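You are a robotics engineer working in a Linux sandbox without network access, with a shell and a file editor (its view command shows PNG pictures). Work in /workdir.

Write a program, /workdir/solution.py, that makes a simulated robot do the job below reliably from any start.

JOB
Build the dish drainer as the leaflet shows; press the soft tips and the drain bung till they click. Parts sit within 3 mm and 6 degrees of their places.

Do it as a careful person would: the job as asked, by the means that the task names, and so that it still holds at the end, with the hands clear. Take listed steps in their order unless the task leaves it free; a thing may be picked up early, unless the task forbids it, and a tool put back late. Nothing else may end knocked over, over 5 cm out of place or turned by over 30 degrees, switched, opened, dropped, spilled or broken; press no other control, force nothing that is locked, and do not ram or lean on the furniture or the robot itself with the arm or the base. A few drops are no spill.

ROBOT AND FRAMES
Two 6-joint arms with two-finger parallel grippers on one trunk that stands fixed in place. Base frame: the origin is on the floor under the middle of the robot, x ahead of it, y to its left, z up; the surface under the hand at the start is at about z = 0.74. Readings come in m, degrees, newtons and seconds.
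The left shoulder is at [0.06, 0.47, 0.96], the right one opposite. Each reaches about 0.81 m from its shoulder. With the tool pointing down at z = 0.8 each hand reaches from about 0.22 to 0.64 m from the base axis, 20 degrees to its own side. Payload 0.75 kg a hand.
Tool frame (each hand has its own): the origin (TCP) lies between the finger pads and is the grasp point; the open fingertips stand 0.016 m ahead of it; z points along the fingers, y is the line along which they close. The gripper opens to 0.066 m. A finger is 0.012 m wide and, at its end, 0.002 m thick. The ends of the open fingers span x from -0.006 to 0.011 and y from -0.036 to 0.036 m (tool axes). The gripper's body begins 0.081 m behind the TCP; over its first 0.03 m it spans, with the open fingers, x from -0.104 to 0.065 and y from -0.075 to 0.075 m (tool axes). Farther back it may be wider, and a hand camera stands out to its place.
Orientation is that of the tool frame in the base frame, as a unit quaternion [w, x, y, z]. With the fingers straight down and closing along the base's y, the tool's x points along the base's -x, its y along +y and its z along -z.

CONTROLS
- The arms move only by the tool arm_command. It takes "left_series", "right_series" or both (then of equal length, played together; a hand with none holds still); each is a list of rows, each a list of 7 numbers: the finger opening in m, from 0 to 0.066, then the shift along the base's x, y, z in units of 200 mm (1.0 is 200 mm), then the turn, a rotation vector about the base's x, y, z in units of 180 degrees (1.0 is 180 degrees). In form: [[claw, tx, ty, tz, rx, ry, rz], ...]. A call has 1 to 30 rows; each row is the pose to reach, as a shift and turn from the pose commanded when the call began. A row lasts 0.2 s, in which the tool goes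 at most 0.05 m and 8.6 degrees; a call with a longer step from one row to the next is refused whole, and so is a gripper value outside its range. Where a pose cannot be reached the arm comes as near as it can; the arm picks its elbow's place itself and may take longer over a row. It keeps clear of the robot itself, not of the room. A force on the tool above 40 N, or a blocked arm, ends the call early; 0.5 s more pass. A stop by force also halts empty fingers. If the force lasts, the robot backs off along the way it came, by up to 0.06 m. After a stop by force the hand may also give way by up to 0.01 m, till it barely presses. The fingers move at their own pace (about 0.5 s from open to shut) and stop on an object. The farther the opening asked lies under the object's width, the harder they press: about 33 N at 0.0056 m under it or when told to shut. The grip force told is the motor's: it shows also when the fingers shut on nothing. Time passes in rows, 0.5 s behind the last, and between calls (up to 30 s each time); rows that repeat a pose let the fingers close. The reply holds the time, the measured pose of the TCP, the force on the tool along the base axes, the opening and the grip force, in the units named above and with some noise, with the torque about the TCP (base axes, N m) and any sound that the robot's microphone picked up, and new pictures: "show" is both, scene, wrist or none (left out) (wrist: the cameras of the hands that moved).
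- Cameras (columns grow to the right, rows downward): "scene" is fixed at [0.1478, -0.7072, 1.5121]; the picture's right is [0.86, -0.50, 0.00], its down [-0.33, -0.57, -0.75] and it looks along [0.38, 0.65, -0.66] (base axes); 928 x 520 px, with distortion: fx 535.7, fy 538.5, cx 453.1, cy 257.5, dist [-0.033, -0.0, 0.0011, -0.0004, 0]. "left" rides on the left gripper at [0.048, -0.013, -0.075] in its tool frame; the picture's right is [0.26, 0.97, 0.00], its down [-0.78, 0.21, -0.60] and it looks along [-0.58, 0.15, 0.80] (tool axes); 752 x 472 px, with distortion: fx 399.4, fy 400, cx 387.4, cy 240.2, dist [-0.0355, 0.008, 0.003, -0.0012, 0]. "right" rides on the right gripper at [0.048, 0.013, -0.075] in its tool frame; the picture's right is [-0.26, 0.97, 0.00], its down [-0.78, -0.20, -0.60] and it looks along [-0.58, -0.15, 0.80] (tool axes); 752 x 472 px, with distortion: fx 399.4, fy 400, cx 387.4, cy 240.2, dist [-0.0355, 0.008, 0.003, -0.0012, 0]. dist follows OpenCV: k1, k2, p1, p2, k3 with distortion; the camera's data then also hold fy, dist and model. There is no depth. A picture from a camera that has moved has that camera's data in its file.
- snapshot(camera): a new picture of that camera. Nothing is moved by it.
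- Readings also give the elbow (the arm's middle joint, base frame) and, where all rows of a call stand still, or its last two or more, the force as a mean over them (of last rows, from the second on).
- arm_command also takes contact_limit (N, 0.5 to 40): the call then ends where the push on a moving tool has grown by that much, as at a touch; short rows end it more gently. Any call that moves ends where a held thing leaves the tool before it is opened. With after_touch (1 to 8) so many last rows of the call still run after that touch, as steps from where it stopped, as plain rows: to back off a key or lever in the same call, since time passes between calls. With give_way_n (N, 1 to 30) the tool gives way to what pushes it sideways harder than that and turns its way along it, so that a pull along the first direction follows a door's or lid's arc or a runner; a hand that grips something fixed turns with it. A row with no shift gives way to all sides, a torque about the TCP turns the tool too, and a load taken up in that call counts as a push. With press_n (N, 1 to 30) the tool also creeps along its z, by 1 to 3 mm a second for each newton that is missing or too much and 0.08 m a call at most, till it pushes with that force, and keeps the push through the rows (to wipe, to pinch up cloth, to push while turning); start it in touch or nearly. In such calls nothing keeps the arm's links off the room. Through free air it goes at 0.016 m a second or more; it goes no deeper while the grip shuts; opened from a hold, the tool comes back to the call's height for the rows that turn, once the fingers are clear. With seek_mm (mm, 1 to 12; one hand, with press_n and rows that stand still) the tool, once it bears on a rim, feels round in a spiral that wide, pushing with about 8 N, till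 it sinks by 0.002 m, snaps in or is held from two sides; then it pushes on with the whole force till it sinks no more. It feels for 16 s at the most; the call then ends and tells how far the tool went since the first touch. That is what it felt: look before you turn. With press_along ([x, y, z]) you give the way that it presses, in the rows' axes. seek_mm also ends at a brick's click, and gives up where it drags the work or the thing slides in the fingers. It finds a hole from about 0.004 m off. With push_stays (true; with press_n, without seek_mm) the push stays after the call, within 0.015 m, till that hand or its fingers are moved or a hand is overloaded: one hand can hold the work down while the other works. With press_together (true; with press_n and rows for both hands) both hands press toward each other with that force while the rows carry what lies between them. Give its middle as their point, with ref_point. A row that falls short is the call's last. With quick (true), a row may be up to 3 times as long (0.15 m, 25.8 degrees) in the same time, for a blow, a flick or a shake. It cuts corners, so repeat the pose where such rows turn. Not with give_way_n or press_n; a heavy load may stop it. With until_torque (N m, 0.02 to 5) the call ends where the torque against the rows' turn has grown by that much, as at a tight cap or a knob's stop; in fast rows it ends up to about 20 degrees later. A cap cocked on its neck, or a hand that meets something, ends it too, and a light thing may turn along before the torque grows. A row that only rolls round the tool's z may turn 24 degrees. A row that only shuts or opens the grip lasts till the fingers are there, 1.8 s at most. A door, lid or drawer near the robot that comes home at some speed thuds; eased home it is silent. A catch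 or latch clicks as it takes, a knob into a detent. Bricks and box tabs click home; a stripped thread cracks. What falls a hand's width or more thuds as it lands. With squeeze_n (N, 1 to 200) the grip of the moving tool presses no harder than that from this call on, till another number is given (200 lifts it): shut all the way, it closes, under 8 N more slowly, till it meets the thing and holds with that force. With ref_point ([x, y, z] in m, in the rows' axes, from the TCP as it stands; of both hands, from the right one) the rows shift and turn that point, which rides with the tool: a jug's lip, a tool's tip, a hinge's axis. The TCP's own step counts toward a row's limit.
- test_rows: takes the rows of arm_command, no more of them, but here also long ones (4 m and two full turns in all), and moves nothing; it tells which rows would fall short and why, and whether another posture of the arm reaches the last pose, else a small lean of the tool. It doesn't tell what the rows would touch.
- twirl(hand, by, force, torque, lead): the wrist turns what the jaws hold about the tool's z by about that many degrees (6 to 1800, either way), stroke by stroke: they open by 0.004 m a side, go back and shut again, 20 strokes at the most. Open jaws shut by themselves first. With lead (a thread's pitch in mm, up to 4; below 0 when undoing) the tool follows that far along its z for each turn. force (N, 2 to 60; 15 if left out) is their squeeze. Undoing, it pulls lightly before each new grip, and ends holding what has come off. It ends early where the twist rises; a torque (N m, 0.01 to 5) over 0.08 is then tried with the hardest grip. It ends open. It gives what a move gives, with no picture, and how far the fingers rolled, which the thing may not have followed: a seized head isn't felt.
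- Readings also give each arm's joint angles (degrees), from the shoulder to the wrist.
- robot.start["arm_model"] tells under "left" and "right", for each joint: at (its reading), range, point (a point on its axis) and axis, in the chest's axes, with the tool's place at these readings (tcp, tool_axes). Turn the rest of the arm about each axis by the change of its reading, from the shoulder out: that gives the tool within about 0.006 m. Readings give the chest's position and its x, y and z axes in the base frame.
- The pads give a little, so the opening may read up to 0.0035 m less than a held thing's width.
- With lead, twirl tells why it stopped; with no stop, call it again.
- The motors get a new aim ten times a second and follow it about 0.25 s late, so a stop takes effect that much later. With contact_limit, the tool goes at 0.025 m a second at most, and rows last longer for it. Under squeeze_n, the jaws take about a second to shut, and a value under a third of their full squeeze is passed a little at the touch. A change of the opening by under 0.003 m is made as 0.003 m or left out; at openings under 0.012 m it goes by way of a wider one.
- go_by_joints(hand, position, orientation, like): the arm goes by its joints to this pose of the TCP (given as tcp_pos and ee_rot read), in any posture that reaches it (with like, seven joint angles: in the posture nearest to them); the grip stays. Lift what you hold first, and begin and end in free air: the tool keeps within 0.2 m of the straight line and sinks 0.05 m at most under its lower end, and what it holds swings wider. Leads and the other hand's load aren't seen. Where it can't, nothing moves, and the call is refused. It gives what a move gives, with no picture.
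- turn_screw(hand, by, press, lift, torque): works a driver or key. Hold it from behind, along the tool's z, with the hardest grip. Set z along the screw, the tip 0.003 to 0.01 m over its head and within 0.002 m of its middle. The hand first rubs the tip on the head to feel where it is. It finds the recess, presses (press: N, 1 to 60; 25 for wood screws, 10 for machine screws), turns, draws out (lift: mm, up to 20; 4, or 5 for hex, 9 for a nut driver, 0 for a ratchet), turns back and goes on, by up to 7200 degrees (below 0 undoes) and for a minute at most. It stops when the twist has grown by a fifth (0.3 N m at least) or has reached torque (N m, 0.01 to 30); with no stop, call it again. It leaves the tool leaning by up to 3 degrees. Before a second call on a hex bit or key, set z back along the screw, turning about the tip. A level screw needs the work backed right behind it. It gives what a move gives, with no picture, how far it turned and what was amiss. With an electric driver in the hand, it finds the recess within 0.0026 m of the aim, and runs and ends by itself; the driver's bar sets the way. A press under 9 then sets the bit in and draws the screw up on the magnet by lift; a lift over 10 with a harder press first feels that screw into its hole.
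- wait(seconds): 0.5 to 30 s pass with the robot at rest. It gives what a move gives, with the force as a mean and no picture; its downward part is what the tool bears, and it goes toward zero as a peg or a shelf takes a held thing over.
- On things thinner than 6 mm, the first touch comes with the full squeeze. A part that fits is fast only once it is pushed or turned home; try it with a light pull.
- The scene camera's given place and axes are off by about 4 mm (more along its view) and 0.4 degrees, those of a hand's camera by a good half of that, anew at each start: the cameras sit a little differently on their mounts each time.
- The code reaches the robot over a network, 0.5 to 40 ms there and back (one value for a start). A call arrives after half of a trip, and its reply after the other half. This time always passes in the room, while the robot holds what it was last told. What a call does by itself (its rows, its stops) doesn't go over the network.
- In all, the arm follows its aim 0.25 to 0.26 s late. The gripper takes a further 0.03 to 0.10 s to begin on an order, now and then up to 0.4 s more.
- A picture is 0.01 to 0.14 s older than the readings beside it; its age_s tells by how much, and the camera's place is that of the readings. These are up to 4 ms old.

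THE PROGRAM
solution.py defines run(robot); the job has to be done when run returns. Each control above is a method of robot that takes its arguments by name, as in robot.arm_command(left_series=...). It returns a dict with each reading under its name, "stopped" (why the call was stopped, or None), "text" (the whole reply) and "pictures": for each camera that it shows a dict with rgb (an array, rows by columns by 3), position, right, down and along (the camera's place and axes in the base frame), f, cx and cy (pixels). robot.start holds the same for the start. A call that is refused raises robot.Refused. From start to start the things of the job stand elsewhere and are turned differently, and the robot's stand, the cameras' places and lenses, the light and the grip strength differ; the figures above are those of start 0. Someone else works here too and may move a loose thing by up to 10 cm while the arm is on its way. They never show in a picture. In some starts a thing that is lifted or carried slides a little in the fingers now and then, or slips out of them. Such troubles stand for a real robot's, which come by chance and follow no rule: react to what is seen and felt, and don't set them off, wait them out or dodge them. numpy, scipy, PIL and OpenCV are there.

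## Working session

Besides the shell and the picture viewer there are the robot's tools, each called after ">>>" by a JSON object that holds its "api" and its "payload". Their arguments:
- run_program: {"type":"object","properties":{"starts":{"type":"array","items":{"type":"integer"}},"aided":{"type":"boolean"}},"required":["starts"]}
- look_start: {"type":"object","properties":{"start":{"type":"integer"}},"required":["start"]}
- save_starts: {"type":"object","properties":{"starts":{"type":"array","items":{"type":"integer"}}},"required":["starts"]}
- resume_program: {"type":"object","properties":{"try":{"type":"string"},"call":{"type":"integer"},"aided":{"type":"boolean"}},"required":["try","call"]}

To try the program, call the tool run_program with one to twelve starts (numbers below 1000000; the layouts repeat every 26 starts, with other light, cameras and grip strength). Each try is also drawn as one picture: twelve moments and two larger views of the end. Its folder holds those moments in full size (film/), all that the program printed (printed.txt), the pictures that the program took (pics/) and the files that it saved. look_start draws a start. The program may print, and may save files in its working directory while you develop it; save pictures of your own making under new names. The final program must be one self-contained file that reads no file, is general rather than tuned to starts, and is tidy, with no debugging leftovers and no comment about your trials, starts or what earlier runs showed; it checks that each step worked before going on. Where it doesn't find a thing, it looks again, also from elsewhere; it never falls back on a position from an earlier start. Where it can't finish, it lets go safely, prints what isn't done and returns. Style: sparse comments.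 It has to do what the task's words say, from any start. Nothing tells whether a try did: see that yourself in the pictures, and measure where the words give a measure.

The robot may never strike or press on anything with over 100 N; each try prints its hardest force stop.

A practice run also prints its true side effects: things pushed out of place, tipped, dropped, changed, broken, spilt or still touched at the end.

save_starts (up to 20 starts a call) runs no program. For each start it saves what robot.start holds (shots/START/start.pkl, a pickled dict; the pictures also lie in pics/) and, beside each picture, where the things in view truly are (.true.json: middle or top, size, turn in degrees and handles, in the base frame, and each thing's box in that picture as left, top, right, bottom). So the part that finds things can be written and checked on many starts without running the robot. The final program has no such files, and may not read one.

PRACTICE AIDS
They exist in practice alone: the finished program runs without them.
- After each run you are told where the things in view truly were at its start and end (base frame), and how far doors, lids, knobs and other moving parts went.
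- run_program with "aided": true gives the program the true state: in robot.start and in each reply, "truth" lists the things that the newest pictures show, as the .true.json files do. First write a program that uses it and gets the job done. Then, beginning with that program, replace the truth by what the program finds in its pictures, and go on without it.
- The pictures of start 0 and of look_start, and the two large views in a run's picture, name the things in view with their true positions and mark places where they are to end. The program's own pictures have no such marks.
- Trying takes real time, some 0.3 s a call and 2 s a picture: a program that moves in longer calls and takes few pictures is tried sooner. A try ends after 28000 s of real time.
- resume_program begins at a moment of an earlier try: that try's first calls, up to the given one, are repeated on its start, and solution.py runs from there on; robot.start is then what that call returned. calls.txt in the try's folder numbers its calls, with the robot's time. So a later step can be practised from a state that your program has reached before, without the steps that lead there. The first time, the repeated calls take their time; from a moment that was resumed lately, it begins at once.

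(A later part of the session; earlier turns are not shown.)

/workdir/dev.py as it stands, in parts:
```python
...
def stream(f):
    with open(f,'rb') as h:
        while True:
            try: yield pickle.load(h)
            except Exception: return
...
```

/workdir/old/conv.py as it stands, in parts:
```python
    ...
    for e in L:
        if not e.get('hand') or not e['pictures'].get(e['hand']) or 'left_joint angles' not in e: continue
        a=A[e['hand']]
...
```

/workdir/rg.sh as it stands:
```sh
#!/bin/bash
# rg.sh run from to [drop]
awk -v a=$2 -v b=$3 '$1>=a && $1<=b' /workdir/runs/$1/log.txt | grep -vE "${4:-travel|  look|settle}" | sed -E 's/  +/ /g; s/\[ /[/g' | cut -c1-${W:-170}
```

```bash
cd /workdir; cat src/h_look.py
```

```text
# ---------------------------------------------------------------- looking

def tinted(pic, shape, P):
    """Whether the picture shows the part's colour at these points."""
    kind, least = shape.tint
    layer = pic.layer(kind)
    return pic.sample(layer, pic.project(P)[None])[0] > np.median(layer[::8, ::8]) + least


def hints(pics, shape, count):
    """Places where the pictures show the part's colour and nothing known, the likeliest first."""
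    cell = min(shape.core / 2, .005)
    xs, ys = np.arange(1.5 * shape.size - .345, .3, cell), np.arange(shape.size - .6, .6 - shape.size, cell)
    P = np.c_[tuple(grid(xs, ys, [0]))]
    P[:, 2] = ground(P) + 1.6 * shape.core
    votes, looks = np.zeros(len(P)), np.full(len(P), .4)
    for pic in pics:
        bare = np.nonzero(pic.open_at(pic.project(P), np.where(pic.local(P)[:, 2] > .05, 8, 0)))[0]
        for piece in np.array_split(bare, len(bare) // 30000 + 1) if len(bare) else []:
            votes[piece] += tinted(pic, shape, P[piece])
        looks[bare] += 1
    score = cv2.GaussianBlur((votes / looks).reshape(len(xs), -1), (0, 0), .6 * shape.core / cell).ravel()
    out = []
    while len(out) < count and score.max() > .2:
        out.append(P[score.argmax()])
        score[norm(P - out[-1], axis=1) < shape.size + shape.core] = 0
    return out


def nearest_pictures(pics, place, count):
    return sorted((pic for pic in pics if pic.shows(place + np.outer([0, .01], EZ), 8).any()), key=lambda pic: norm(pic.eye - place))[:count]


def examine(pics, shape, place, radius):
    """Fits of the part as it may rest near this place."""
    step = max(.002, radius / 8)
    turning = np.clip(2.2 * step / shape.size, 10 * DEG, 30 * DEG)
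    prior = spread([.01, .01, .002], np.array([7, 7, 20]) * DEG)
    fits = []
    for rest in shape.rests:
        starts = search(pics, shape, pose(place) @ shape.yaws(rest, turning), disc(radius, step), 3)
        fits += [Fit(pics, shape.edges, T, prior) for T in starts]
        if shape.core > .01 and max(fit.share for fit in fits) < .7 and rest is shape.rests[0]:
            tipped = np.concatenate([pose(place, turn(o * a * DEG)) @ shape.yaws(rest, 15 * DEG) for o in SIDES for a in (10, 20)])
            fits += [Fit(pics, shape.edges, T, spread(.01, 7 * DEG)) for T in search(pics, shape, tipped, disc(radius, step), 5)]
        if shape.core > .01 and max(fit.share for fit in fits) > .7:
            break
    return fits


def examine_propped(pics, shape, place, radius):
    """Fits of the part as it may lie near this place on top of other things, turned in any way."""
    turns = Rotation.from_quat(np.random.default_rng(len(pics)).normal(size=(3000, 4))).as_matrix()
    poses = shape.set_down(pose(place, turns) @ pose(-shape.middle))
    poses = poses[np.argsort(moved(poses, shape.middle)[:, 2])[:1200]]
    shifts = (disc(radius, radius / 7)[:, None] + np.outer([0, .007, .014], EZ)).reshape(-1, 3)
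    return [Fit(pics, shape.edges, T, spread(.01, 10 * DEG), (12, 8, 5, 3, 2)) for T in search(pics, shape, poses, shifts, 12, False, 50)]


def refit(pics, shape, T, prior, shifts, turns=(np.zeros(3),), pivot=None, enough=.72):
    """Fits a part that should be at T; where that fits badly, these shifts and turns are searched as well."""
    fit = Fit(pics, shape.edges, T, prior)
    if fit.share < enough:
        pivot = moved(T, shape.middle) if pivot is None else pivot
        poses = [pose(pivot, turn(v)) @ pose(-pivot) @ T for v in turns]
        for start in search(pics, shape, poses, shifts, 3, False):
            other = Fit(pics, shape.edges, start, prior)
            if other.merit > fit.merit + .15 * (fit.support + fit.missed):
                fit = other
    return fit


def refit_jolted(pics, shape, T):
    """Fits a part that was at T and may have been knocked askew."""
    turns = np.vstack([np.zeros(3), SIDES * 5, SIDES * 10]) + np.outer([0, -8, 8] if len(shape.spins) < 24 else [0], EZ)[:, None]
    return refit(pics, shape, T, spread(.008, 9 * DEG), disc(.007, .002), turns.reshape(-1, 3) * DEG, T[:3, 3])


class Scout:
    """Moves the arms about, takes pictures and keeps track of where things are."""

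    def __init__(self, robot):
        self.robot, self.pictures = robot, []
        self.arms = left, right = Arm(robot, 'left'), Arm(robot, 'right')
        left.partner, right.partner = right, left
        scene = Picture(robot.start['pictures']['scene'])
        self.kit = find_kit(scene)
        if self.kit is None:
            self.settle_in(pose((.5, 0, TABLE)))
            scene = Picture(robot.snapshot(camera='scene')['pictures']['scene'])
            self.kit = find_kit(scene)
        if self.kit is None:
            raise Trouble('the tray is not to be seen')
        self.settle_in(self.kit)

    def settle_in(self, kit):
        self.room = Room(self.arms, kit, np.array(self.robot.start['pictures']['scene']['position']))
        for arm in self.arms:
            arm.place(kit)
            arm.fit_fingers(Picture(self.robot.start['pictures'][arm.name]))
        self.stand_aside()

    def stand_aside(self):
        for arm in self.arms:
            if norm(arm.q - arm.aside) > .1:
                self.travel(arm, arm.aside)

    def travel(self, arm, q, berth=.012, asking=2, **options):
        """Goes to the joint angles q. The other arm is asked to make way, and may ask this one in its turn."""
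        room, other = self.room, arm.partner
        if not arm.synced:
            arm.sync()
        opening = arm.width if arm.held else arm.opening
        ask = (asking == 1 if other.held else asking > 0) and norm(other.q - other.park) > .2
        blocked = ask and room.clearance(arm, q[None], opening)[0] < min(.014, room.clearance(arm, q[None], opening, other=NOBODY)[0])
        path, pace = None if blocked else room.path(arm, q, opening, berth=berth), 1.
        if path is None and ask:
            self.travel(other, other.park, asking=asking - 1)
            path = room.path(arm, q, opening, berth=berth)
        if path is None:
            path = room.path(arm, q, opening, scatter=25, berth=berth)
        if path is None:
            path, pace = room.path(arm, q, opening, .005, 25, berth=0), .5
        if path is None:
            raise Trouble(f'the {arm.name} arm finds no free way')
        note('  travel', arm.name, len(path), pace, q / DEG)  #D
        return arm.follow(path, pace, **options)

    def keep(self, pic):
        pic.hands = {arm: arm.hand() for arm in self.arms}
        for old in self.pictures[:-2]:
            old.layers.clear()
        self.pictures = self.pictures[-13:] + [pic]
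        record(self, pic)  #D
        return pic

    def overview(self):
        """A picture of the fixed camera, placed by the tray."""
        self.stand_aside()
        pic = Picture(self.robot.snapshot(camera='scene')['pictures']['scene']).seen_from(self.kit)
        pic.cover(np.concatenate([arm.solids() for arm in self.arms]))
        pic.hide(self.room.things())
        pic.T = fit_camera(pic, kit_edges(pic.eye), spread(.004, .3 * DEG), (6, 4, 3, 2)).T
        return self.keep(pic)

    def look(self, arm, q=None, opening=None):
        """Takes a picture with this arm's camera, at the joint angles q if given, and learns from it where the camera is."""
        if q is None:
            reply = arm.send([arm.aim], show='wrist') if opening in (None, arm.opening) else arm.open(opening, show='wrist')
        elif arm.held or arm.opening == WIDE:
            reply = self.travel(arm, q, show='wrist')
        else:
            self.travel(arm, q)
            reply = arm.open(WIDE, show='wrist')
        other = arm.partner
        other.read(reply)
        pic = Picture(reply['pictures'][arm.name])
        if len(arm.sightings) < 5 and arm.width > .06:
            arm.fit_fingers(pic)
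        pic.T, J = arm.camera(arm.q)
        pic.cover(np.concatenate([arm.solids()[:4], other.solids(), [self.room.leaflet]]))
        pic.hide(self.room.things())
        cov = 2 * J @ arm.cov @ J.T + np.linalg.inv(spread(.0004, .07 * DEG))
        E, prior = kit_edges(pic.eye), np.linalg.inv(cov)
        doubt = pic.f[0] * np.sqrt(np.trace(cov[3:, 3:]) / 3 + np.trace(cov[:3, :3]) / 3 / .25 ** 2)
        starts = [None]
        if doubt > 2.5:
            rolls = np.arange(-4, 5) * 1.5 * DEG if doubt > 10 else [0.]
            starts += [pic.T @ pose(R=turn([d[1] / 430, -d[0] / 430, 0]) @ rot_z(-roll))
                       for d, roll in search_picture(pic, E[pic.shows(E[:, :3])], int(min(66, 3.5 * doubt + 6)), rolls, 3)]
        fit = max((fit_camera(pic, E, prior, (7, 5, 3, 2) if doubt > 2.5 else (5, 3, 2), T) for T in starts), key=lambda fit: fit.support)
        note('  look', arm.name, 'doubt %.1f share %.2f support %.0f' % (doubt, fit.share, fit.support), offset(fit.T, pic.T) * UNITS)  #D
        if fit.share > .45 and fit.support > (20 if doubt < 5 else 60):
            arm.sightings.append((arm.q, fit.T, fit.info))
            arm.calibrate()
            pic.T = arm.camera(arm.q)[0]
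        return self.keep(pic)

    def viewpoint(self, arm, P, distance, pitch, unlike=(), without=(), other=None):
        """Joint angles from which the camera sees the points P well, from about this far and this steeply, and
        not along the directions in unlike."""
        room, middle = self.room, P.mean(0)
        other = arm.partner.solids() if other is None else other
        bearing, steep, far = grid(np.arange(0, 360, 15) * DEG, np.array([15, 27, 40, 55, 70, 85]) * DEG, (1, 1.25, 1.6, 2.1))
        rays = np.c_[np.cos(steep) * np.cos(bearing), np.cos(steep) * np.sin(bearing), -np.sin(steep)]
        eyes = middle - rays * (distance * far)[:, None]
        R = axes(rays, np.cross(EZ, rays))[:, None] @ rot_z(np.arange(0, 360, 20) * DEG) @ rot_x(-.2)
        Q = arm.solve(pose(eyes[:, None], R) @ inverse(arm.mount))
        cost = np.where(leeway(Q) > 3 * DEG, np.abs(strain(Q)) + .15 * norm(Q - arm.q, axis=2), np.inf)
        own = 1.5 * np.log(far) + np.abs(steep - pitch * DEG) + sum(1.7 * np.abs(rays @ unit(way)) ** 2.5 for way in unlike)
        usable = np.nonzero(cost.min(1) < np.inf)[0]
        B, screens = np.vstack([room.fixed, room.things(*without)]), np.concatenate([other, [room.leaflet]])
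        for point in P:
            D, sight = B[:, :3] - point, eyes[usable] - point
            near = norm(D, axis=1) > B[:, 3] + .001
            along = unit(sight) @ D[near].T
            behind = ((along > 0) & (along * along > (D[near] ** 2).sum(1) - B[near, 3] ** 2)).any(1)
            own[usable] += 4 / len(P) * (behind | (struck(screens, point, sight, .001) < 1))
        cost += own[:, None]
        order = np.argsort(cost, None)[:min(900, (cost < np.inf).sum())]
        for piece in np.array_split(Q.reshape(-1, 6)[order], 15):
            clear = room.clearance(arm, piece, arm.width if arm.held else WIDE, other=other) > .016 if len(piece) else []
            if any(clear):
                return piece[np.argmax(clear)]
        return None

    def calibrate(self, arm):
        """Views of the tray from several sides show the arm's errors."""
        for bearing, tilt, roll in ((-45, 0, 0), (-10, 15, 40), (-80, 20, -50), (-50, 35, 70), (-45, 20, 0), (-20, 10, -30), (-60, 10, 20)):
            R = rot_z(bearing * arm.side * DEG) @ rot_y(np.pi - tilt * DEG) @ rot_z(roll * arm.side * DEG)
            sights = arm.mount[:3, 3] + np.outer(np.arange(.36 if not arm.sightings else .28, .46, .02), arm.mount[:3, :3] @ unit([0, -.15, 1]))
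            Q = arm.solve(pose(EZ * FLOOR - sights @ R.T, R))
            Q = Q[leeway(Q) > 0]
            Q = Q[self.room.clearance(arm, Q, WIDE, other=NOBODY) > .015] if len(Q) else Q
            if len(arm.sightings) < 4 and len(Q):
                self.look(arm, Q[0])
        if len(arm.sightings) < 3:
            raise Trouble(f'the {arm.name} camera cannot make out the tray')

    def sweep(self, arm, places, pitch=75, unlike=()):
        """Pictures from high up of these places."""
        pics = []
        for x, y in places:
            q = self.viewpoint(arm, np.array([[x, y, .02]]), .34, pitch, unlike, other=NOBODY)
            if q is not None:
                pics.append(self.look(arm, q))
        return pics

    def screen(self, pics, *without):
        B = np.vstack([self.room.fixed, self.room.things(*without)])
        for pic in pics:
            pic.hide(B)
        return pics

    def ranked(self, part, fits):
        """The fits, the best first; one that puts the part inside other things loses credit."""
        for fit in fits:
            fit.share -= 40 * max(self.room.intrusion(part, fit.T) - .004, 0)
        return sorted(fits, key=lambda fit: -fit.merit)

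    def spot(self, part, pics):
        """Looks for a part in these pictures: where it was before, then by its colour or else round about."""
        shape, found = part.shape, []
        self.screen(pics, part)
        for T in part.former:
            fit = refit_jolted(nearest_pictures(pics, moved(T, shape.middle), 3), shape, T)
            found += [fit] if fit.share > max(shape.credible, .6) and fit.support > 300 * shape.size else []
        last = [moved(T, shape.middle) for T in part.former[:1]]
        places = hints(pics, shape, 10) if shape.tint else [under(P + d, BOARD) for P in last for d in sorted(disc(.101, .05), key=norm)]
        places = sorted(places, key=lambda place: any(norm(place - P) > .2 for P in last))[:5 if shape.tint else None]
        for way, place in [(examine, place) for place in places] + [(examine_propped, place) for place in places[:2] if shape.size > .03]:
            if any(fit.share > shape.credible + .15 for fit in found):
                break
            seen = nearest_pictures(pics, place, 3)
            fit = next(iter(self.ranked(part, way(seen, shape, place, max(.7 * shape.size, .008)))), None) if seen else None
            note('  spot', shape.name, way.__name__, place * 1e3, len(seen), fit and (moved(fit.T, shape.middle) * 1e3, fit.T[:3, 2], '%.2f %.0f' % (fit.share, fit.support)))  #D
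            if fit and fit.share > shape.credible - .05 and fit.support > 300 * shape.size * (.4 if len(seen) < 2 else 1):
                found.append(fit)
        if found:
            fit = max(found, key=lambda fit: fit.share)
            part.T, part.info, part.sure = fit.T, softened(np.linalg.inv(fit.cov), spread(.002, 5 * DEG)), False
        note('found', shape.name, None if part.T is None else (part.middle * 1e3, part.T[:3, 2]))  #D
        return bool(found)

    def find(self, part, start=0):
        """Searches for a lost part in ever wider rounds, with the hands high up."""
        near = moved(part.former[0], part.shape.middle) if part.former else np.zeros(3)
        for arm in self.arms:
            if norm(arm.q - arm.park) > .1:
                self.travel(arm, arm.park)
        pics, self.room.wary = [], True
        try:
            for stage in range(start, 3):
                arm = self.watcher(near)
                if stage == 0:
                    pics += self.sweep(arm, [near[:2]], 85)
                    pics += self.sweep(arm, [near[:2]], 50, [pic.eye - near for pic in pics])
                else:
                    pics = pics[-4:] + [self.overview()]
                    for arm in [arm] if stage == 1 else [arm for arm in self.arms if not arm.held]:
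                        places = near[:2] + SIDES[:, :2] * .1 if stage == 1 else np.c_[tuple(grid((-.24, .12), (.05, .27, .5)))] * [1, arm.side]
                        pics += self.sweep(arm, places, 60)
                        self.travel(arm, arm.park)
                if self.spot(part, pics):
                    return True
            return False
        finally:
            self.room.wary = False

    def absent(self, part, pic):
        """Whether this picture shows that the part is not where it should be."""
        if norm(part.middle - pic.eye) > .4 or not pic.open_at(pic.project(part.middle), np.array(.016), 15):
            return False
        fit = refit(self.screen([pic], part), part.shape, part.T, spread(.003, 6 * DEG), disc(.006, .002), enough=.25)
        if fit.share < .4 and fit.missed > 3: note('  absent?', part.shape.name, '%.2f %.1f' % (fit.share, fit.missed))  #D
        return fit.share < .25 and fit.missed > 300 * part.shape.size + 2

    def watcher(self, place):
        """The free arm that is nearest to a place."""
        return min((arm for arm in self.arms if not arm.held), key=lambda arm: norm(arm.base[:2, 3] - place[:2]))

    def inspect(self, part):
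        """Close views from different sides, till it is clear how the part lies."""
        shape, arm, pics = part.shape, self.watcher(part.middle), []
        for _ in range(4):
            P = moved(part.T, shape.solid[::len(shape.solid) // 6 + 1, :3])
            q = self.viewpoint(arm, P, .14 + 1.3 * shape.size, 55, [pic.eye - part.middle for pic in pics], [part], NOBODY)
            if q is None:
                break
            pics.append(self.look(arm, q))
            if len(pics) < 2:
                continue
            fits = examine(self.screen(pics, part), shape, part.middle, .008 + .1 * shape.size)
            fits.append(refit_jolted(pics, shape, part.T @ pose(2 * shape.middle, rot_x(np.pi))))
            fits = [refit_jolted(pics, shape, part.T)] + self.ranked(part, fits)
            fit = max(fits, key=lambda fit: fit.merit)
            rival = max([f.share for f in fits if angle(f.T[:3, 2], fit.T[:3, 2]) > .6], default=0)
            ribs = shape.ribs(pics, fit.T) if shape.name == 'teal cup' else 1
            note('  inspect', shape.name, moved(fit.T, shape.middle) * 1e3, fit.T[:3, 2], 'share %.2f rival %.2f' % (fit.share, rival), ribs)  #D
            part.T, part.info = fit.T @ pose(R=rot_z(np.pi / 2 * (ribs < 0))), softened(np.linalg.inv(fit.cov), spread(.0006, .7 * DEG))
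            part.T = max(part.T, shape.set_down(part.T), key=lambda T: T[2, 3])
            part.sure = fit.share > shape.credible and not self.absent(part, pics[-1])
            if not part.sure:
                break
            if fit.share > rival + .1 and abs(ribs) > .3:
                break
        return part.sure

    def confirm(self, part, pics):
        """Refines a part's pose by these pictures; False if they show that it is not there."""
        part.info = softened(part.info, spread(.0007, 1 * DEG))
        if part.seat:
            part.seat.steady(part)
        fit = refit(self.screen(pics, part), part.shape, part.T, part.info, disc(.002 if part.seat else .008, .0015))
        note('  confirm', part.shape.name, 'share %.2f support %.0f' % (fit.share, fit.support), offset(fit.T, part.T) * UNITS)  #D
        if fit.share > .45:
            part.T, part.info = fit.T, softened(fit.info + part.info, spread(.0003, .3 * DEG))
        return fit.share > .45 or fit.missed < 6

    def measure(self, arm, pics):
        """The fit of the part in this hand, in the hand's frame."""
        shape = arm.held.shape.squeezed(arm.grip[1, :3], arm.width)
        own = [pic.seen_from(pic.hands[arm]) for pic in self.screen(pics, arm.held)]
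        for far, step, turning in ((.014, .002, np.arange(-40, 41, 5)), (.03, .003, np.arange(-180, 180, 8))):
            fit = refit(own, shape, arm.grip, arm.grip_info, disc(far, step)[:, [0, 2, 1]], np.outer(turning * DEG, EY), EZ * .008)
            if fit.share > (.45 if norm(offset(fit.T, arm.grip)[:3]) < .006 else .72) or len(pics) < 2:
                break
        note('  measure', shape.name, len(pics), 'share %.2f support %.0f' % (fit.share, fit.support), offset(fit.T, arm.grip) * UNITS, np.sqrt(np.diag(fit.cov))[:3] * 1e3)  #D
        return fit
```

```bash
cd /workdir; cat src/i_hands.py
```

```text
# ---------------------------------------------------------------- taking and putting

class Builder(Scout):
    """Takes parts, passes them on and puts them into their seats."""

    def take(self, arm, part, grasp, width, lead=LEAD, approach=backed):
        """Takes a part from where it rests, or from the other hand."""
        giver = arm.partner if arm.partner.held is part else None
        opening = min(width + PLAY, WIDE)
        arm.opening = min(arm.opening, opening)
        self.travel(arm, arm.solve(approach(part.T @ grasp, lead)), .002 if giver else .012)
        pic = self.look(arm, opening=opening)
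        if giver:
            giver.hold(self.measure(giver, [pic]))
        else:
            self.watch(pic, part)
        H = part.T @ grasp
        self.close_in(arm, H, approach)
        part.sure = False
        for squeeze in (7, 40):
            arm.open(0, squeeze_n=squeeze)
        note(' grasp', part.shape.name, arm.name, 'width %.1f' % (arm.width * 1e3), offset(arm.hand(), H) * UNITS)  #D
        if not least_width(width) < arm.width < width + .006:
            self.withdraw(arm, opening)
            raise Trouble(f'the fingers missed the {part.shape.name}')
        seen, nominal = inverse(arm.hand()) @ part.T, inverse(grasp)
        pinch = pose(EZ * .008)
        slip = offset(seen @ inverse(nominal) @ pinch, pinch) * [1, 0, 1, 0, 1, 0]
        arm.held, arm.grip_width, arm.grip = part, width, nudged(pinch, slip) @ inverse(pinch) @ nominal
        arm.doubt_grip()
        if giver:
            giver.held = None
            self.withdraw(giver, giver.grip_width + PLAY)
        else:
            part.former, part.seat = [part.T], None
            arm.slide(raised(arm.hand(), .006), .1, False)
            for height in LIFT + np.arange(3) * .03:
                arm.slide(raised(H, height), .25)
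                if self.room.clearance(arm, arm.q[None], arm.width, other=NOBODY)[0] > -.002:
                    break
        self.check_grip(arm)

    def close_in(self, arm, H, approach=backed):
        for goal, pace, within, height in ((approach(H, .018), .45, .0014, .4), (H, .2, .0011, .8)):
            arm.slide(goal, pace)
            if norm(offset(arm.hand(), goal)[:3]) > .014:
                raise Trouble(f'something is in the way of the {arm.name} hand')
            arm.settle(goal, within=within, height=height)

    def watch(self, pic, part):
        """Makes sure that the part to be taken and the loose things near it are still in their places."""
        if not self.confirm(part, [pic]):
            part.sure = False
            raise Trouble(f'the {part.shape.name} is not where it was')
        for other in self.room.parts:
            if other is not part and other.shape.lays and not other.seat and other.T is not None and self.absent(other, pic):
                other.lose()
                raise Trouble(f'the {other.shape.name} is not where it was')

    def check_grip(self, arm):
        if arm.width < least_width(arm.grip_width):
            raise Trouble(f'the {arm.held.shape.name} slipped out of the fingers')

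    def withdraw(self, arm, opening):
        arm.open(opening)
        arm.open(opening)
        way = next((way for way in (LEAD, SHORT, .015) if leeway(arm.solve(backed(arm.hand(), way))) > -2 * DEG), 0)
        arm.slide(backed(arm.hand(), way), .35, False)

    def let_go(self, arm):
        part = arm.held
        arm.ease()
        arm.held, part.info, part.sure = None, spread(.0015, 3 * DEG), False
        self.withdraw(arm, arm.grip_width + PLAY)

    def observe(self, arm, unlike):
        """A picture of the part in this hand, taken from the side with the other hand's camera."""
        part, watcher, H = arm.held, arm.partner, arm.hand()
        low = part.shape.solid[np.argsort(part.shape.solid[:, 2])[:len(part.shape.solid) * 2 // 3 + 1], :3]
        P = moved(part.T, np.vstack([low[::len(low) // 5 + 1], part.shape.hull[np.argsort(part.shape.hull[:, 2])[:8:3]]]))
        moving = np.concatenate([arm.solids(q) for q in (arm.solve(raised(H, -.03)), arm.q) if leeway(q) > -9 * DEG])
        q = self.viewpoint(watcher, P, .125 + .9 * part.shape.size, 27, [np.cross(EZ, H[:3, 1])] + unlike, [part], moving)
        return [] if q is None else [self.look(watcher, q)]

    def gauge(self, arm, within, unlike=()):
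        """Pictures of the part in this hand from both cameras, till it is known so well where its lower end is."""
        self.check_grip(arm)
        part, pics = arm.held, [self.look(arm)]
        for _ in range(3):
            pics += self.observe(arm, list(unlike) + [pic.eye - part.middle for pic in pics[1:]])
            fit = self.measure(arm, pics)
            level = arm.hand()[:2, :3]
            if fit.share > .55 and np.linalg.eigvalsh(level @ fit.cov[:3, :3] @ level.T).max() < within ** 2:
                break
        if not arm.hold(fit):
            raise Trouble(f'the {part.shape.name} is not to be made out in the fingers')
        return pics

    def lay(self, arm, T, blind=False):
        """Sets the part down in order to take it in another way."""
        part = arm.held
        self.travel(arm, arm.solve(raised(T @ inverse(arm.grip), LIFT)))
        self.check_grip(arm)
        if not blind:
            arm.hold(self.measure(arm, [self.look(arm)]))
            if not self.still_good(arm, T, .01, -.003):
                return
        H = T @ inverse(arm.grip)
        arm.slide(raised(H, .008), .35)
        arm.settle(raised(H, .006), within=.002, height=.5)
        for level in (-.001, -.003, -.006):
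            arm.slide(raised(H, level), .08, False)
            if arm.hand()[2, 3] < H[2, 3] + .001:
                break
        note(' lay', part.shape.name, arm.name, offset(arm.hand(), H) * UNITS)  #D
        self.let_go(arm)
        part.T, part.info = part.shape.set_down(pose(part.T[:3, 3], T[:3, :3])), spread([.002, .002, .0005], np.array([2, 2, 5]) * DEG)
        part.former, part.sure = [part.T], not blind and part.shape.core < .01

    def still_good(self, arm, T, lift, spare=-.0015):
        """Whether the hand, gripping as it does, can take its part to the pose T from so far above."""
        Q = arm.solve(raised(T @ inverse(arm.grip), np.array([0, lift])))
        return (leeway(Q) > -2 * DEG).all() and np.abs(Q - arm.q).max() < .8 and \
            self.room.clearance(arm, Q[:1], min(arm.grip_width + PLAY, WIDE), loaded=False, other=NOBODY)[0] > spare

    def height(self, arm, seat):
        return (inverse(seat.T) @ arm.hand() @ arm.grip)[2, 3]

    def insert(self, arm, seat, T):
        """Puts the part into its seat, turned as in T. False if it sits in the fingers otherwise than was planned for."""
        part, spin, views, aside = arm.held, inverse(seat.T) @ T, [], np.zeros(3)

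        def hand_at(height):
            return seat.T @ pose(aside + EZ * height) @ spin @ inverse(arm.grip)

        self.travel(arm, arm.solve(hand_at(seat.depth + .02)))
        for attempt in range(6):
            for _ in range(3):
                before = part.T
                pics = self.gauge(arm, .00035, views[-1:])
                if seat.base and not self.confirm(seat.base.part, pics) and not self.is_home(seat.base.part, seat.base):
                    seat.base.part.sure, seat.base.part.seat = False, None
                    raise Trouble(f'{seat.base.name} is not in its place any more')
                if not self.still_good(arm, seat.T @ spin, seat.depth + .015):
                    return False
                if norm(moved(part.T, part.shape.hull) - moved(before, part.shape.hull), axis=1).max() < .005:
                    break
                self.travel(arm, arm.solve(hand_at(seat.depth + .015)), .006)
            views.append(pics[-1].eye - part.middle)
            aside = rot_z(2.4 * attempt) @ EX * .0012 * (attempt > 1)
            arm.slide(hand_at(seat.depth + .006))
            arm.settle(hand_at(seat.depth + .004), arm.grip[:3, 3], .0007, .15)
            arm.clicked = False
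            if self.sink(arm, seat, hand_at) and (seat.clicks or self.bottomed(arm, seat) or self.sink(arm, seat, hand_at) and self.bottomed(arm, seat)):
                self.let_go(arm)
                return True
            arm.ease()
            arm.slide(raised(arm.hand(), max(seat.depth + .012 - self.height(arm, seat), .005)), .15, False)
            arm.doubt_grip()
        raise Trouble(f'the {part.shape.name} does not go in')

    def sink(self, arm, seat, hand_at):
        """Lowers the part into its seat and leans on it as far as it resists. False if it stays on the rim or sticks."""
        height, lead = self.height(arm, seat), 0
        for _ in range(30):
            force = 5.5 if height > seat.depth - .002 else 23 if seat.clicks else 11 if height > .003 else 3
            step = .003 + .3 * max(min(seat.depth - height, height), 0)
            most = max(force * arm.softness() - .003, 0)
            lead = min(lead, most)
            reply = arm.lean(hand_at(height - step - min(lead, .002)), max(lead - .002, 0) / arm.softness())
            before, height = height, self.height(arm, seat)
            note(' sink', 'step %.1f force %.1f height %.1f' % (step * 1e3, (lead + .003) / arm.softness(), height * 1e3), (inverse(seat.T) @ arm.hand() @ arm.grip)[:2, 3] * 1e3, arm.width)  #D
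            self.check_grip(arm)
            if arm.clicked or reply['stopped'] or height < (-.005 if seat.clicks else .001) or lead == most and height > before - .0008:
                break
            lead = 1.3 * max(lead + step + height - before, 0)
        return arm.clicked if seat.clicks else height < seat.depth / 3

    def bottomed(self, arm, seat):
        """Whether the part, which may have slid in the fingers, is seen to be down in its seat."""
        arm.ease()
        arm.doubt_grip()
        seen = arm.hold(self.measure(arm, [self.look(arm.partner), self.look(arm)]))
        off = moved(inverse(seat.T) @ arm.held.T, EZ * seat.depth) - EZ * seat.depth
        note(' bottomed', seen, off * 1e3)  #D
        return not seen or off[2] < seat.depth / 3 and norm(off[:2]) < .0055

    def straighten(self, arm, hoop, opening=.028):
        """A hoop that leans in its sockets is brought upright by nearly shutting the fingers round it."""
        shape, seat = hoop.shape, hoop.seat
        poses = seat.T @ (shape.spins[:, None] @ shape.grasps[shape.costs < 1]).reshape(-1, 4, 4)
        cost = Plan(self.room, hoop).rate(arm, poses, opening - PLAY, LIFT) + norm(poses - arm.hand(), axis=(1, 2))
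        for _ in range(3):
            if angle(hoop.T[:3, 2], EZ) < 1.5 * DEG or cost.min() == np.inf:
                return
            note('STRAIGHTEN', angle(hoop.T[:3, 2], EZ) / DEG)  #D
            H, arm.opening = poses[cost.argmin()], opening
            self.travel(arm, arm.solve(backed(H, LEAD)))
            self.close_in(arm, H)
            arm.open(2 * shape.WIRE + .002)
            arm.open(2 * shape.WIRE + .002)
            self.withdraw(arm, opening)
            self.is_home(hoop, seat, [self.look(arm.partner), self.look(arm)])

    def check(self, part, seat, pics):
        """Measures a part at its seat; False if the pictures show that it is not home."""
        home, prior = seat.home(part), spread([.0015, .0015, .004], 2.5 * DEG)
        heights, tilts = np.arange(0, min(seat.depth, .03) + .003, .0015), np.vstack([np.zeros(3), SIDES * 3 * DEG])
        fit = refit(self.screen(pics, part), part.shape, home, prior, np.outer(heights, EZ), tilts, home[:3, 3])
        off = offset(fit.T, home) * [1, 1, 1, 1, 1, len(part.shape.spins) < 24]
        note(' check', seat.name, 'share %.2f support %.0f' % (fit.share, fit.support), off * UNITS, np.sqrt(np.diag(fit.cov))[:3] * 1e3)  #D
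        if fit.share < .45:
            return fit.missed < 6
        part.T, part.info = fit.T, softened(fit.info + prior, spread(.0004, .4 * DEG))
        off = np.maximum(np.where(np.arange(6) == 2, off, np.abs(off)) - np.sqrt(np.diag(fit.cov)), 0) / (1 + seat.clicks)
        if off[2] > .0025 or norm(off[:2]) > .0025 or norm(off[3:]) > 5.5 * DEG:
            return False
        seat.steady(part)
        return True

    def is_home(self, part, seat, pics=None):
        """Checks a part in these pictures and, if they leave a doubt, in close views from two sides."""
        if pics and self.check(part, seat, pics):
            return True
        arm, pics = self.watcher(part.middle), []
        for _ in range(2):
            P = moved(seat.T, part.shape.solid[::len(part.shape.solid) // 6 + 1, :3])
            q = self.viewpoint(arm, P, .14 + 1.3 * part.shape.size, 35, [pic.eye - P.mean(0) for pic in pics], [part],
                               None if arm.partner.held else NOBODY)
            pics += [] if q is None else [self.look(arm, q)]
        return self.check(part, seat, pics)
```

```bash
cd /workdir; cat src/j_job.py src/x_dev.py
```

```text
# ---------------------------------------------------------------- the job

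MOST_KNOCKS, MOST_SECONDS = 4, 3600


class Job(Builder):
    def __init__(self, robot):
        super().__init__(robot)
        peg, hoop, tip = Peg(), Hoop(), Tip()
        bung, teal, white, tips = Part(Bung()), Part(Cup(True)), Part(Cup(False)), [Part(tip) for _ in range(4)]
        pegs = [Part(peg, pose(under(holder, BOARD))) for holder in PEG_HOLDERS]
        hoops = [Part(hoop, pose(under(pair, BOARD))) for pair in HOOP_HOLDERS.reshape(-1, 2, 3)[::-1]]
        self.divider = Part(Divider(), pose(under(DIVIDER_HOLDER, BOARD)))
        self.holder = Seat("the divider's holder", [self.divider], under(DIVIDER_HOLDER, BOARD), DIVIDER_HOLDER[2] - BOARD, 2)
        self.loose, self.knocks = [teal] + tips + [bung, white], 0
        self.room.parts = pegs + hoops + [self.divider] + self.loose
        for part in pegs + hoops + [self.divider]:
            part.info, part.sure = spread([.0007, .0007, .0003], 1 * DEG), True
        posts = [Seat(f'peg {k + 1}', pegs, under(PEG_SOCKETS[k], FLOOR), .0194, 1.5) for k in (1, 2, 0, 3)]
        cups = [Seat(f'the {name} cup', [cup], CUP_SEATS[name], .011, .2) for name, cup in (('white', white), ('teal', teal))]
        self.seats = [Seat('the drain bung', [bung], under(DRAIN, FLOOR + .0005), .0055, .5, True), *posts,
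                      *(Seat(f'the tip on {post.name}', tips, EZ * .087, .013, 1, True, post) for post in posts),
                      *(Seat(f'hoop {k + 1}', hoops, under(HOOP_SOCKETS[2 * k:2 * k + 2], FLOOR - .0005), .016, 3) for k in range(5, -1, -1)),
                      *cups, Seat('the divider', [self.divider], EZ * .0035, .0815, 1, base=cups[1])]

    def survey(self):
        room = self.room
        scene = self.overview()
        card = find_leaflet([scene])
        if card.share > .4:
            room.leaflet = moved(card.T, Leaflet().solid)
        scene.cover(np.concatenate([arm.solids() for arm in self.arms] + [[room.leaflet]]))
        pics = [scene]
        for arm in self.arms:
            self.calibrate(arm)
            pics += self.sweep(arm, np.array([(-.16, .12), (.1, .16), (.1, .4), (-.14, .4)]) * [1, arm.side])
            self.travel(arm, arm.park)
        for part in self.loose:
            self.spot(part, pics)
        room.wary = False
        for part in self.loose:
            if part.T is None:
                self.find(part, 2)

    def locate(self, part):
        if part.T is not None and not part.sure and not self.inspect(part):
            part.lose()
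        for stage in range(3):
            if part.T is not None or not self.find(part, stage):
                break
            if not self.inspect(part):
                part.T = None
        part.vain_searches = part.vain_searches + 1 if part.T is None else 0
        if part.T is None:
            raise Trouble(f'the {part.shape.name} is not to be found')

    def make_way(self, part):
        """Fetches a part from behind the tray if what is built before its turn would make it hard to get at."""
        seat = next(seat for seat in self.seats if part in seat.parts and not seat.part)
        now, built = self.room.parts, [Part(s.parts[0].shape, s.T) for s in self.seats[:self.seats.index(seat)]]
        self.room.parts = built + self.loose + [self.divider]
        plan = Plan(self.room, part, seat)
        later = 0 if plan.pick() and plan.cost < 9 else plan.cost if plan.fetch() else np.inf
        self.room.parts = now
        plan.fetch()
        note('AHEAD', part.shape.name, later, plan.cost)  #D
        if later < 3.5:
            part.handy = part.T
        elif plan.cost <= later + .5:
            self.bring(part)

    def holding(self, part):
        return next((arm for arm in self.arms if arm.held is part), None)

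    def bring(self, part, failures=0, clear=True):
        """Moves a part that is hard to get at to a free spot, or else first what is in the way to it."""
        self.locate(part)
        plan = Plan(self.room, part)
        how, cost = plan.fetch(), plan.cost + 1.5 * failures
        others = [other for other in self.loose + [self.divider] if other is not part and other.T is not None and not other.seat
                  and norm(other.middle - part.middle) < .2]
        for other in sorted(others, key=lambda other: norm(other.middle - part.middle))[:3] if clear and cost > 7 else []:
            if plan.fetch([other]) and plan.cost + 3.5 < cost:
                note('CLEAR', other.shape.name, cost, plan.cost)  #D
                return self.lift_divider() if other is self.divider else self.bring(other, clear=False)
        if how is None:
            part.sure = False
            raise Trouble(f'the {part.shape.name} cannot be taken')
        arm, grasp, width, place = how
        note('FETCH', part.shape.name, arm.name, '%.1f' % cost, arm.solve(part.T @ grasp) / DEG, inverse(grasp)[:3, 2], grasp[:3, 3] * 1e3, width)  #D
        self.take(arm, part, grasp, width, SHORT, part.shape.approach)
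        self.lay(arm, place, True)

    def lift_divider(self):
        """Gets the divider into the right hand, so that the left one can reach past its holder."""
        (left, right), part = self.arms, self.divider
        for _ in range(5):
            if right.held:
                return self.travel(right, right.park)
            if not left.held:
                self.locate(part)
            plan = Plan(self.room, part, self.holder)
            how = plan.passing(left, left.grip, left.grip_width, part.shape.costs)[1] if left.held else plan.pick()
            if how and left.held:
                self.hand_over(left, *how[1])
            elif how:
                self.take(how[0], part, *how[1:])
        raise Trouble('the divider cannot be taken out of the way')

    def build(self, part, seat, failures=0):
        """Takes the part to the seat, with as many changes of grasp as that needs."""
        for _ in range(14):
            arm = self.holding(part)
            if not arm and self.holding(self.divider):
                if failures < 5 and part.shape.lays and norm((part.former[0] if part.T is None else part.T)[:3, 3] - DIVIDER_HOLDER) < .2:
                    self.lift_divider()
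                    self.bring(part, clear=False)
                self.build(self.divider, self.holder)
                self.divider.seat = None
                continue
            if not arm:
                self.empty_hands()
                self.locate(part)
                plan = Plan(self.room, part, seat)
                how = plan.pick()
                if how is None or plan.cost > 12 - failures and plan.fetch() and plan.cost < 4:
                    self.bring(part, failures)
                    continue
                note('PICK', part.shape.name, how[0].name, '%.1f' % plan.cost, how[0].solve(part.T @ how[1]) / DEG, inverse(how[1])[:3, 2], how[1][:3, 3] * 1e3)  #D
                self.take(how[0], part, *how[1:])
                continue
            plan, other = Plan(self.room, part, seat), arm.partner
            kind, how = plan.onward(arm) or ('', None)
            note('NEXT', kind, '%.1f' % plan.cost)  #D
            if kind == 'lay':
                self.lay(arm, how)
            elif kind == 'pass':
                self.hand_over(arm, *how)
            elif kind != 'seat':
                self.put_away(arm)
            elif self.insert(arm, seat, how):
                if not self.is_home(part, seat, [self.look(other), self.look(arm)]):
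                    raise Trouble(f'the {part.shape.name} is not home')
                part.seat = seat
                if isinstance(part.shape, Hoop):
                    self.straighten(arm, part)
                return
        raise Trouble(f'the {part.shape.name} does not get to its place')

    def hand_over(self, giver, q, grasp, width):
        """Passes the part on, unless it turns out to sit in the fingers otherwise than was planned for."""
        planned = giver.grip
        self.travel(giver, q)
        self.gauge(giver, .0008)
        if norm(offset(giver.grip, planned) / np.repeat([.005, 6 * DEG], 3)) < 1:
            self.take(giver.partner, giver.held, grasp, width)

    def put_away(self, arm):
        """Sets the held part down on a free spot, in one of its resting poses if the grip allows."""
        plan, shape = Plan(self.room, arm.held), arm.held.shape
        for rests in (np.concatenate([rest @ shape.spins for rest in shape.rests]), None):
            place = plan.place_for(arm, inverse(arm.grip), arm.grip_width, plan.free_spots(), rests)
            if place is not None:
                return self.lay(arm, place, True)
        raise Trouble(f'there is no place for the {shape.name}')

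    def empty_hands(self):
        for arm in self.arms:
            if arm.held:
                self.put_away(arm)

    def release(self, arm):
        """Lowers the held part where it is till it bears on something, and lets go."""
        part = arm.held
        try:
            arm.slide(raised(arm.hand(), part.shape.set_down(part.T)[2, 3] - part.T[2, 3]), .25, False, contact_limit=10)
        finally:
            self.let_go(arm)

    def recover(self):
        """After a mishap: sees which hands still hold something and takes them clear of the work."""
        for arm in self.arms:
            arm.ease()
            if arm.held:
                arm.open(0)
                if arm.width < least_width(arm.grip_width):
                    arm.held.T = arm.held.shape.set_down(arm.held.T)
                    arm.held.lose()
                    arm.held = None
                    arm.open(arm.grip_width + PLAY)
            ways = [raised(arm.hand(), np.linspace(0, .04, 5))] + [backed(arm.hand(), np.linspace(0, .04, 5))] * (not arm.held)
            ways = [Q for Q in map(arm.solve, ways) if (leeway(Q) > -3 * DEG).all()]
            room = [self.room.clearance(arm, Q, arm.width) for Q in ways]
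            if ways and room[0][0] < .004:
                arm.slide(arm.hand(ways[np.argmax([r.sum() for r in room])][-1]), .2, False)

    def attempt(self, action, *things):
        """Whether the action went through; if not, the hands are made ready for the next."""
        try:
            action(*things)
            return True
        except (Trouble, self.robot.Refused) as trouble:
            print('Trouble:', trouble)
            self.knocks += 'force' in str(trouble)
            note('TROUBLE', trouble); state(self)  #D
        if action != self.recover:
            self.attempt(self.recover)
        return False

    def fill(self, seat, failures):
        for part in self.room.parts:
            if part.T is None and part.former and not part.vain_searches:
                self.attempt(self.locate, part)
        spare = sorted((part for part in seat.parts if not part.seat), key=lambda part: part.vain_searches > 1)
        held = [arm.held for arm in self.arms if arm.held in spare]
        if held and failures % 4 == 3 and held[0].shape.lays:
            self.empty_hands()
        for part in self.loose if seat is not self.seats[0] and not failures else []:
            behind = part.T is not None and part.middle[0] > TRAY_HALF[0] and abs(part.middle[1]) < .3
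            if behind and not part.seat and part not in spare and part.handy is not part.T and not any(arm.held for arm in self.arms):
                self.attempt(self.make_way, part)
        self.build((held or spare[failures // 4 % len(spare):])[0], seat, failures)

    def review(self):
        """Looks the built parts over from all round; one that is not home counts as not built."""
        pics = []
        for arm in self.arms:
            for y in (.08, -.08):
                place = np.array([[0, y, .06]])
                q = self.viewpoint(arm, place, .26, 45, [pic.eye - place[0] for pic in pics[-1:]], other=NOBODY)
                pics += [] if q is None else [self.look(arm, q)]
            self.travel(arm, arm.park)
        for seat in self.seats:
            part = seat.part
            if part and not self.is_home(part, seat, pics):
                part.seat, part.sure = None, False

    def work(self):
        """Fills the seats in the leaflet's order; one that fails time and again is left for the next round."""
        self.survey()
        for tries in (7, 4, 2):
            failures = dict.fromkeys(self.seats, 0)
            while due := [seat for seat in self.seats if not seat.part and failures[seat] < tries and (not seat.base or seat.base.part)]:
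                if self.knocks > MOST_KNOCKS or max(arm.time for arm in self.arms) > MOST_SECONDS:
                    return
                note('=====', due[0].name); state(self)  #D
                self.attempt(self.fill, due[0], failures[due[0]])
                failures[due[0]] += 1
            self.attempt(self.empty_hands)
            self.attempt(self.review)
            if all(seat.part for seat in self.seats):
                break

    def finish(self):
        self.attempt(self.empty_hands)
        for arm in self.arms:
            if arm.held:
                self.attempt(self.release, arm)
            self.attempt(self.travel, arm, arm.park)


def run(robot):
    robot = Rec(robot)  #D
    try:
        job = Job(robot)
    except (Trouble, robot.Refused) as trouble:
        print('Nothing is built:', trouble)
        return
    job.attempt(job.work)
    job.finish()
    undone = [seat.name for seat in job.seats if not seat.part]
    print('Not done: ' + ', '.join(undone) if undone else 'The dish drainer is built.')
    note('END', undone, 'cpu', time.process_time())  #D


import pickle, time, traceback, os
cv2.setNumThreads(1)
np.set_printoptions(precision=2, suppress=True, linewidth=220, legacy='1.25')
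LOG = open('log.txt', 'w')
DUMP = open('dump.pkl', 'wb')
CALLS = open('replies.pkl', 'wb')
class Rec:
    n, t = 0, 0.
    def __init__(self, robot):
        self.robot, self.start, self.Refused = robot, robot.start, robot.Refused
        self.save('start', {}, robot.start)
    def save(self, name, kw, r):
        r = dict(r); r['pictures'] = {k: {a: b for a, b in v.items() if a != 'rgb'} for k, v in r.get('pictures', {}).items()}
        pickle.dump((name, kw, r), CALLS); CALLS.flush()
    def __getattr__(self, name):
        def call(**kw):
            if Rec.n > 1500: raise SystemError('too many calls')
            r = getattr(self.robot, name)(**kw)
            Rec.n += 1; Rec.t = r.get('time', Rec.t); Rec.last = r
            self.save(name, kw, r)
            if r['stopped'] or r.get('heard'): note('!!', (r['stopped'] or '')[:90], r.get('heard'))
            return r
        return call
def note(*words):
    print('%d %.0f|' % (Rec.n, Rec.t), *words, file=LOG, flush=True)
def record(job, pic):
    name = [k for k in Rec.last['pictures']][0]
    pickle.dump(dict(n=Rec.n, name=name, T=pic.T, data={a: b for a, b in Rec.last['pictures'][name].items() if a != 'rgb'}, hands={a.name: a.hand() for a in job.arms},
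                     solids={a.name: a.solids() for a in job.arms}, leaflet=job.room.leaflet, parts=[(p.shape.name, p.T) for p in job.room.parts],
                     held={a.name: job.room.parts.index(a.held) for a in job.arms if a.held}), DUMP); DUMP.flush()
def START(): return int(os.getcwd().split('start')[-1].split('_')[0])
TRACE = open('trace.pkl', 'wb')
STATES = open('states.pkl', 'wb')
def trace(*things): pickle.dump((Rec.n,) + things, TRACE); TRACE.flush()
def state(job):
    parts = job.room.parts
    pickle.dump(dict(n=Rec.n, kit=job.kit, leaflet=job.room.leaflet, parts=[(p.shape.name, p.T, p.seat and p.seat.name) for p in parts],
                     arms=[dict({k: getattr(a, k) for k in 'base zero mount q width opening grip grip_width'.split()}, held=a.held and parts.index(a.held)) for a in job.arms]), STATES); STATES.flush()
```

```bash
cd /workdir; W=220 ./rg.sh 027_start228 350 385 'XXXX'; cat > t.py <<'E'
from dev import *
R=list(stream('/workdir/runs/027_start228/replies.pkl'))
for n in range(357,372):
    name,kw,r=R[n]
    rows=kw.get('left_series') or kw.get('right_series')
    print(n,name,[k for k in kw],len(rows) if rows else '',r.get('left_joint angles'),r.get('left_tcp_pos'),r.get('stopped'))
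    print('    ',r['text'][:300].replace('\n',' | ') if n in (361,362,363,364,365,366,367,368) else '')
E
python t.py
```

```text
350 684| grasp tip right width 17.4 [-0.65 -0.94 -0.85 -0.19 0.03 -0.2 ]
352 688| NEXT lay 4.2
352 688| travel right 2 1.0 [59.27 49.96 60.38 1.15 69. -0.83]
354 693| look right doubt 1.1 share 0.76 support 35 [0.04 0.1 0.22 0.04 -0. -0. ]
354 693| measure tip 1 share 1.00 support 17 [0.95 -0.02 0.51 1.09 3.11 -0.01] [0.32 0.27 0.8 ]
355 695| settle [-0.57 0.05 2.24]
356 697| lay tip right [-0.31 0.19 0.57 0.18 0.13 -0.06]
360 702| PICK tip left 1.4 [-59.53 42.12 88.19 0.95 29.71 0.79] [-0.34 0. -0.94] [0.2 0.75 22.39]
360 702| travel right 1 1.0 [-5. -25. 115. 0. 80. 0.]
361 707| travel left 2 1.0 [-59.52 34.79 92.49 0.97 32.73 0.78]
364 710| look left doubt 0.9 share 0.87 support 251 [-0.06 0.13 -0.01 -0.01 -0.02 -0.03]
364 710| confirm tip share 1.00 support 7 [-0.17 -0.6 0.13 0.11 -0.03 -0. ]
364 710| TROUBLE the left arm cannot reach on
366 713| ===== the tip on peg 1
366 713| PICK tip left 1.4 [-59.62 42.19 87.99 1.17 29.91 0.54] [-0.34 0. -0.94] [0.2 0.75 22.39]
366 713| travel left 2 1.0 [-59.62 34.88 92.27 1.18 32.94 0.54]
368 717| !! stopped in row 11 (left hand): the force on the tool passed its limit at 40 N (the reading None
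368 717| TROUBLE the left arm was stopped: stopped in row 11 (left hand): the force on the tool passed its limit at 40 N (the readings are from after the stop); the commanded pose is now the measured one
371 721| ===== the tip on peg 1
371 721| PICK tip left 1.4 [-59.62 42.19 87.99 1.17 29.91 0.54] [-0.34 0. -0.94] [0.2 0.75 22.39]
372 722| travel left 2 1.0 [-59.62 34.88 92.27 1.18 32.94 0.54]
375 730| look left doubt 1.1 share 0.64 support 56 [-0.34 0.37 -0.3 -0.02 -0.01 0.01]
375 730| confirm tip share 0.90 support 36 [0.65 1.31 0.4 0.17 0.12 -0. ]
376 732| settle [-2.04 -1.82 1.83]
377 733| settle [-0.3 0.89 1.19]
378 734| settle [-1.33 -0.62 1.16]
379 736| settle [-1.04 0.22 0.33]
381 739| grasp tip left width 14.2 [-0.63 -0.12 0.28 0.1 -0.11 -0.48]
383 742| NEXT seat 0.5
383 742| travel left 1 1.0 [-33.61 51.74 40.35 2.35 68.07 -3.8 ]
385 746| look left doubt 1.0 share 0.83 support 106 [0.17 -0.07 0.16 0.04 -0.02 -0.03]
357 arm_command ['right_series'] 2 [14.1, 70.8, 0.0, 21.7, 62.5, 77.2, 153.3] [0.641, 0.1454, 0.8979] None
     
358 arm_command ['right_series'] 3 [14.1, 70.8, 0.0, 21.7, 62.5, 77.2, 153.3] [0.641, 0.1454, 0.8979] None
     
359 arm_command ['right_series'] 3 [14.1, 70.8, 0.0, 21.7, 62.5, 77.2, 153.3] [0.641, 0.1454, 0.8979] None
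     
360 arm_command ['right_series'] 6 [14.1, 70.8, 0.0, 21.7, 62.5, 77.2, 153.3] [0.641, 0.1454, 0.8979] None
     
361 arm_command ['right_series'] 21 [14.1, 70.8, 0.0, 21.7, 62.5, 77.2, 153.3] [0.641, 0.1454, 0.898] None
     time: 707.0 | left_tcp_pos: [0.641, 0.1454, 0.898] | left_ee_rot: [0.503, 0.822, -0.232, 0.132] | left_wrist_force: [0.4, 0.0, -0.1] | left_ft_torque: [0.04, 0.0, -0.04] | left_width: 0.0659 | left_grip_force: 0.1 | left_joint angles: [14.1, 70.8, 0.0, 21.7, 62.5, 77.2, 153.3] | left_elbow: [0.354, 0.3959, 1.0028] | 
362 arm_command ['left_series'] 30 [14.1, 70.7, 0.0, 22.7, 63.0, 77.0, 153.3] [0.64, 0.1453, 0.8945] None
     time: 708.4 | left_tcp_pos: [0.64, 0.1453, 0.8945] | left_ee_rot: [0.506, 0.822, -0.226, 0.127] | left_wrist_force: [15.1, -4.0, -0.2] | left_ft_torque: [0.16, 0.17, -0.28] | left_width: 0.0299 | left_grip_force: 0.1 | left_joint angles: [14.1, 70.7, 0.0, 22.7, 63.0, 77.0, 153.3] | left_elbow: [0.354, 0.3959, 1.002
363 arm_command ['left_series'] 11 [14.3, 70.7, 0.0, 23.6, 61.1, 79.1, 147.7] [0.6306, 0.1478, 0.8831] None
     time: 709.3 | left_tcp_pos: [0.6306, 0.1478, 0.8831] | left_ee_rot: [0.49, 0.816, -0.278, 0.127] | left_wrist_force: [13.4, -3.1, -0.2] | left_ft_torque: [-0.14, -0.07, 0.26] | left_width: 0.0299 | left_grip_force: 0.1 | left_joint angles: [14.3, 70.7, 0.0, 23.6, 61.1, 79.1, 147.7] | left_elbow: [0.3531, 0.3949, 1.
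364 arm_command ['left_series', 'show'] 1 [14.3, 70.7, 0.0, 23.7, 61.1, 79.1, 147.7] [0.6305, 0.1478, 0.8828] None
     time: 710.1 | left_tcp_pos: [0.6305, 0.1478, 0.8828] | left_ee_rot: [0.49, 0.817, -0.278, 0.126] | left_wrist_force: [11.9, -4.1, -0.2] | left_mean force: [12.94, -3.4, -0.16] | left_ft_torque: [-0.15, -0.1, 0.23] | left_width: 0.0299 | left_grip_force: 0.2 | left_joint angles: [14.3, 70.7, 0.0, 23.7, 61.1, 79.1, 1
365 arm_command ['left_series'] 30 [16.9, 61.6, 0.0, 47.1, 69.7, 39.7, 174.9] [0.7023, 0.1498, 0.8627] None
     time: 712.1 | left_tcp_pos: [0.7023, 0.1498, 0.8627] | left_ee_rot: [0.491, 0.837, 0.167, 0.173] | left_wrist_force: [25.4, -6.8, -8.0] | left_ft_torque: [0.05, 0.09, -0.34] | left_width: 0.0299 | left_grip_force: 0.1 | left_joint angles: [16.9, 61.6, 0.0, 47.1, 69.7, 39.7, 174.9] | left_elbow: [0.3398, 0.3849, 1.0
366 arm_command ['right_series'] 2 [17.0, 61.5, 0.0, 47.4, 69.7, 39.4, 174.9] [0.7024, 0.1496, 0.8629] None
     time: 713.1 | left_tcp_pos: [0.7024, 0.1496, 0.8629] | left_ee_rot: [0.49, 0.837, 0.169, 0.175] | left_wrist_force: [24.4, -6.5, -7.4] | left_ft_torque: [0.01, 0.09, -0.33] | left_width: 0.0299 | left_grip_force: 0.0 | left_joint angles: [17.0, 61.5, 0.0, 47.4, 69.7, 39.4, 174.9] | left_elbow: [0.3391, 0.3852, 1.05
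367 arm_command ['left_series'] 30 [17.1, 61.1, 0.0, 48.3, 70.1, 38.5, 175.1] [0.7019, 0.1498, 0.8615] None
     time: 714.0 | left_tcp_pos: [0.7019, 0.1498, 0.8615] | left_ee_rot: [0.489, 0.836, 0.176, 0.175] | left_wrist_force: [17.7, -3.5, -8.1] | left_ft_torque: [-0.12, 0.13, -0.29] | left_width: 0.0299 | left_grip_force: 0.0 | left_joint angles: [17.1, 61.1, 0.0, 48.3, 70.1, 38.5, 175.1] | left_elbow: [0.338, 0.384, 1.05
368 arm_command ['left_series'] 16 [18.5, 63.0, 0.0, 41.7, 52.3, 64.4, 137.4] [0.6214, 0.1315, 0.8385] stopped in row 11 (left hand): the force on the tool passed its limit at 40 N (the readings are from after the stop); the commanded pose is now the measured one
     time: 716.6 | left_tcp_pos: [0.6214, 0.1315, 0.8385] | left_ee_rot: [0.387, 0.847, -0.323, 0.169] | left_wrist_force: [14.9, -5.9, 1.6] | left_ft_torque: [0.27, 0.2, -0.2] | left_width: 0.0299 | left_grip_force: 0.0 | left_joint angles: [18.5, 63.0, 0.0, 41.7, 52.3, 64.4, 137.4] | left_elbow: [0.3391, 0.3769, 1.043
369 arm_command ['left_series'] 2 [18.4, 62.6, 0.0, 42.1, 53.1, 63.7, 137.0] [0.6242, 0.1312, 0.843] None
     
370 arm_command ['left_series'] 8 [18.4, 57.9, 0.0, 40.4, 51.8, 65.9, 140.8] [0.6287, 0.1296, 0.9021] None
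     
371 arm_command ['right_series'] 2 [18.4, 57.9, 0.0, 40.3, 51.7, 65.9, 140.8] [0.6288, 0.1296, 0.9027] None
     
```

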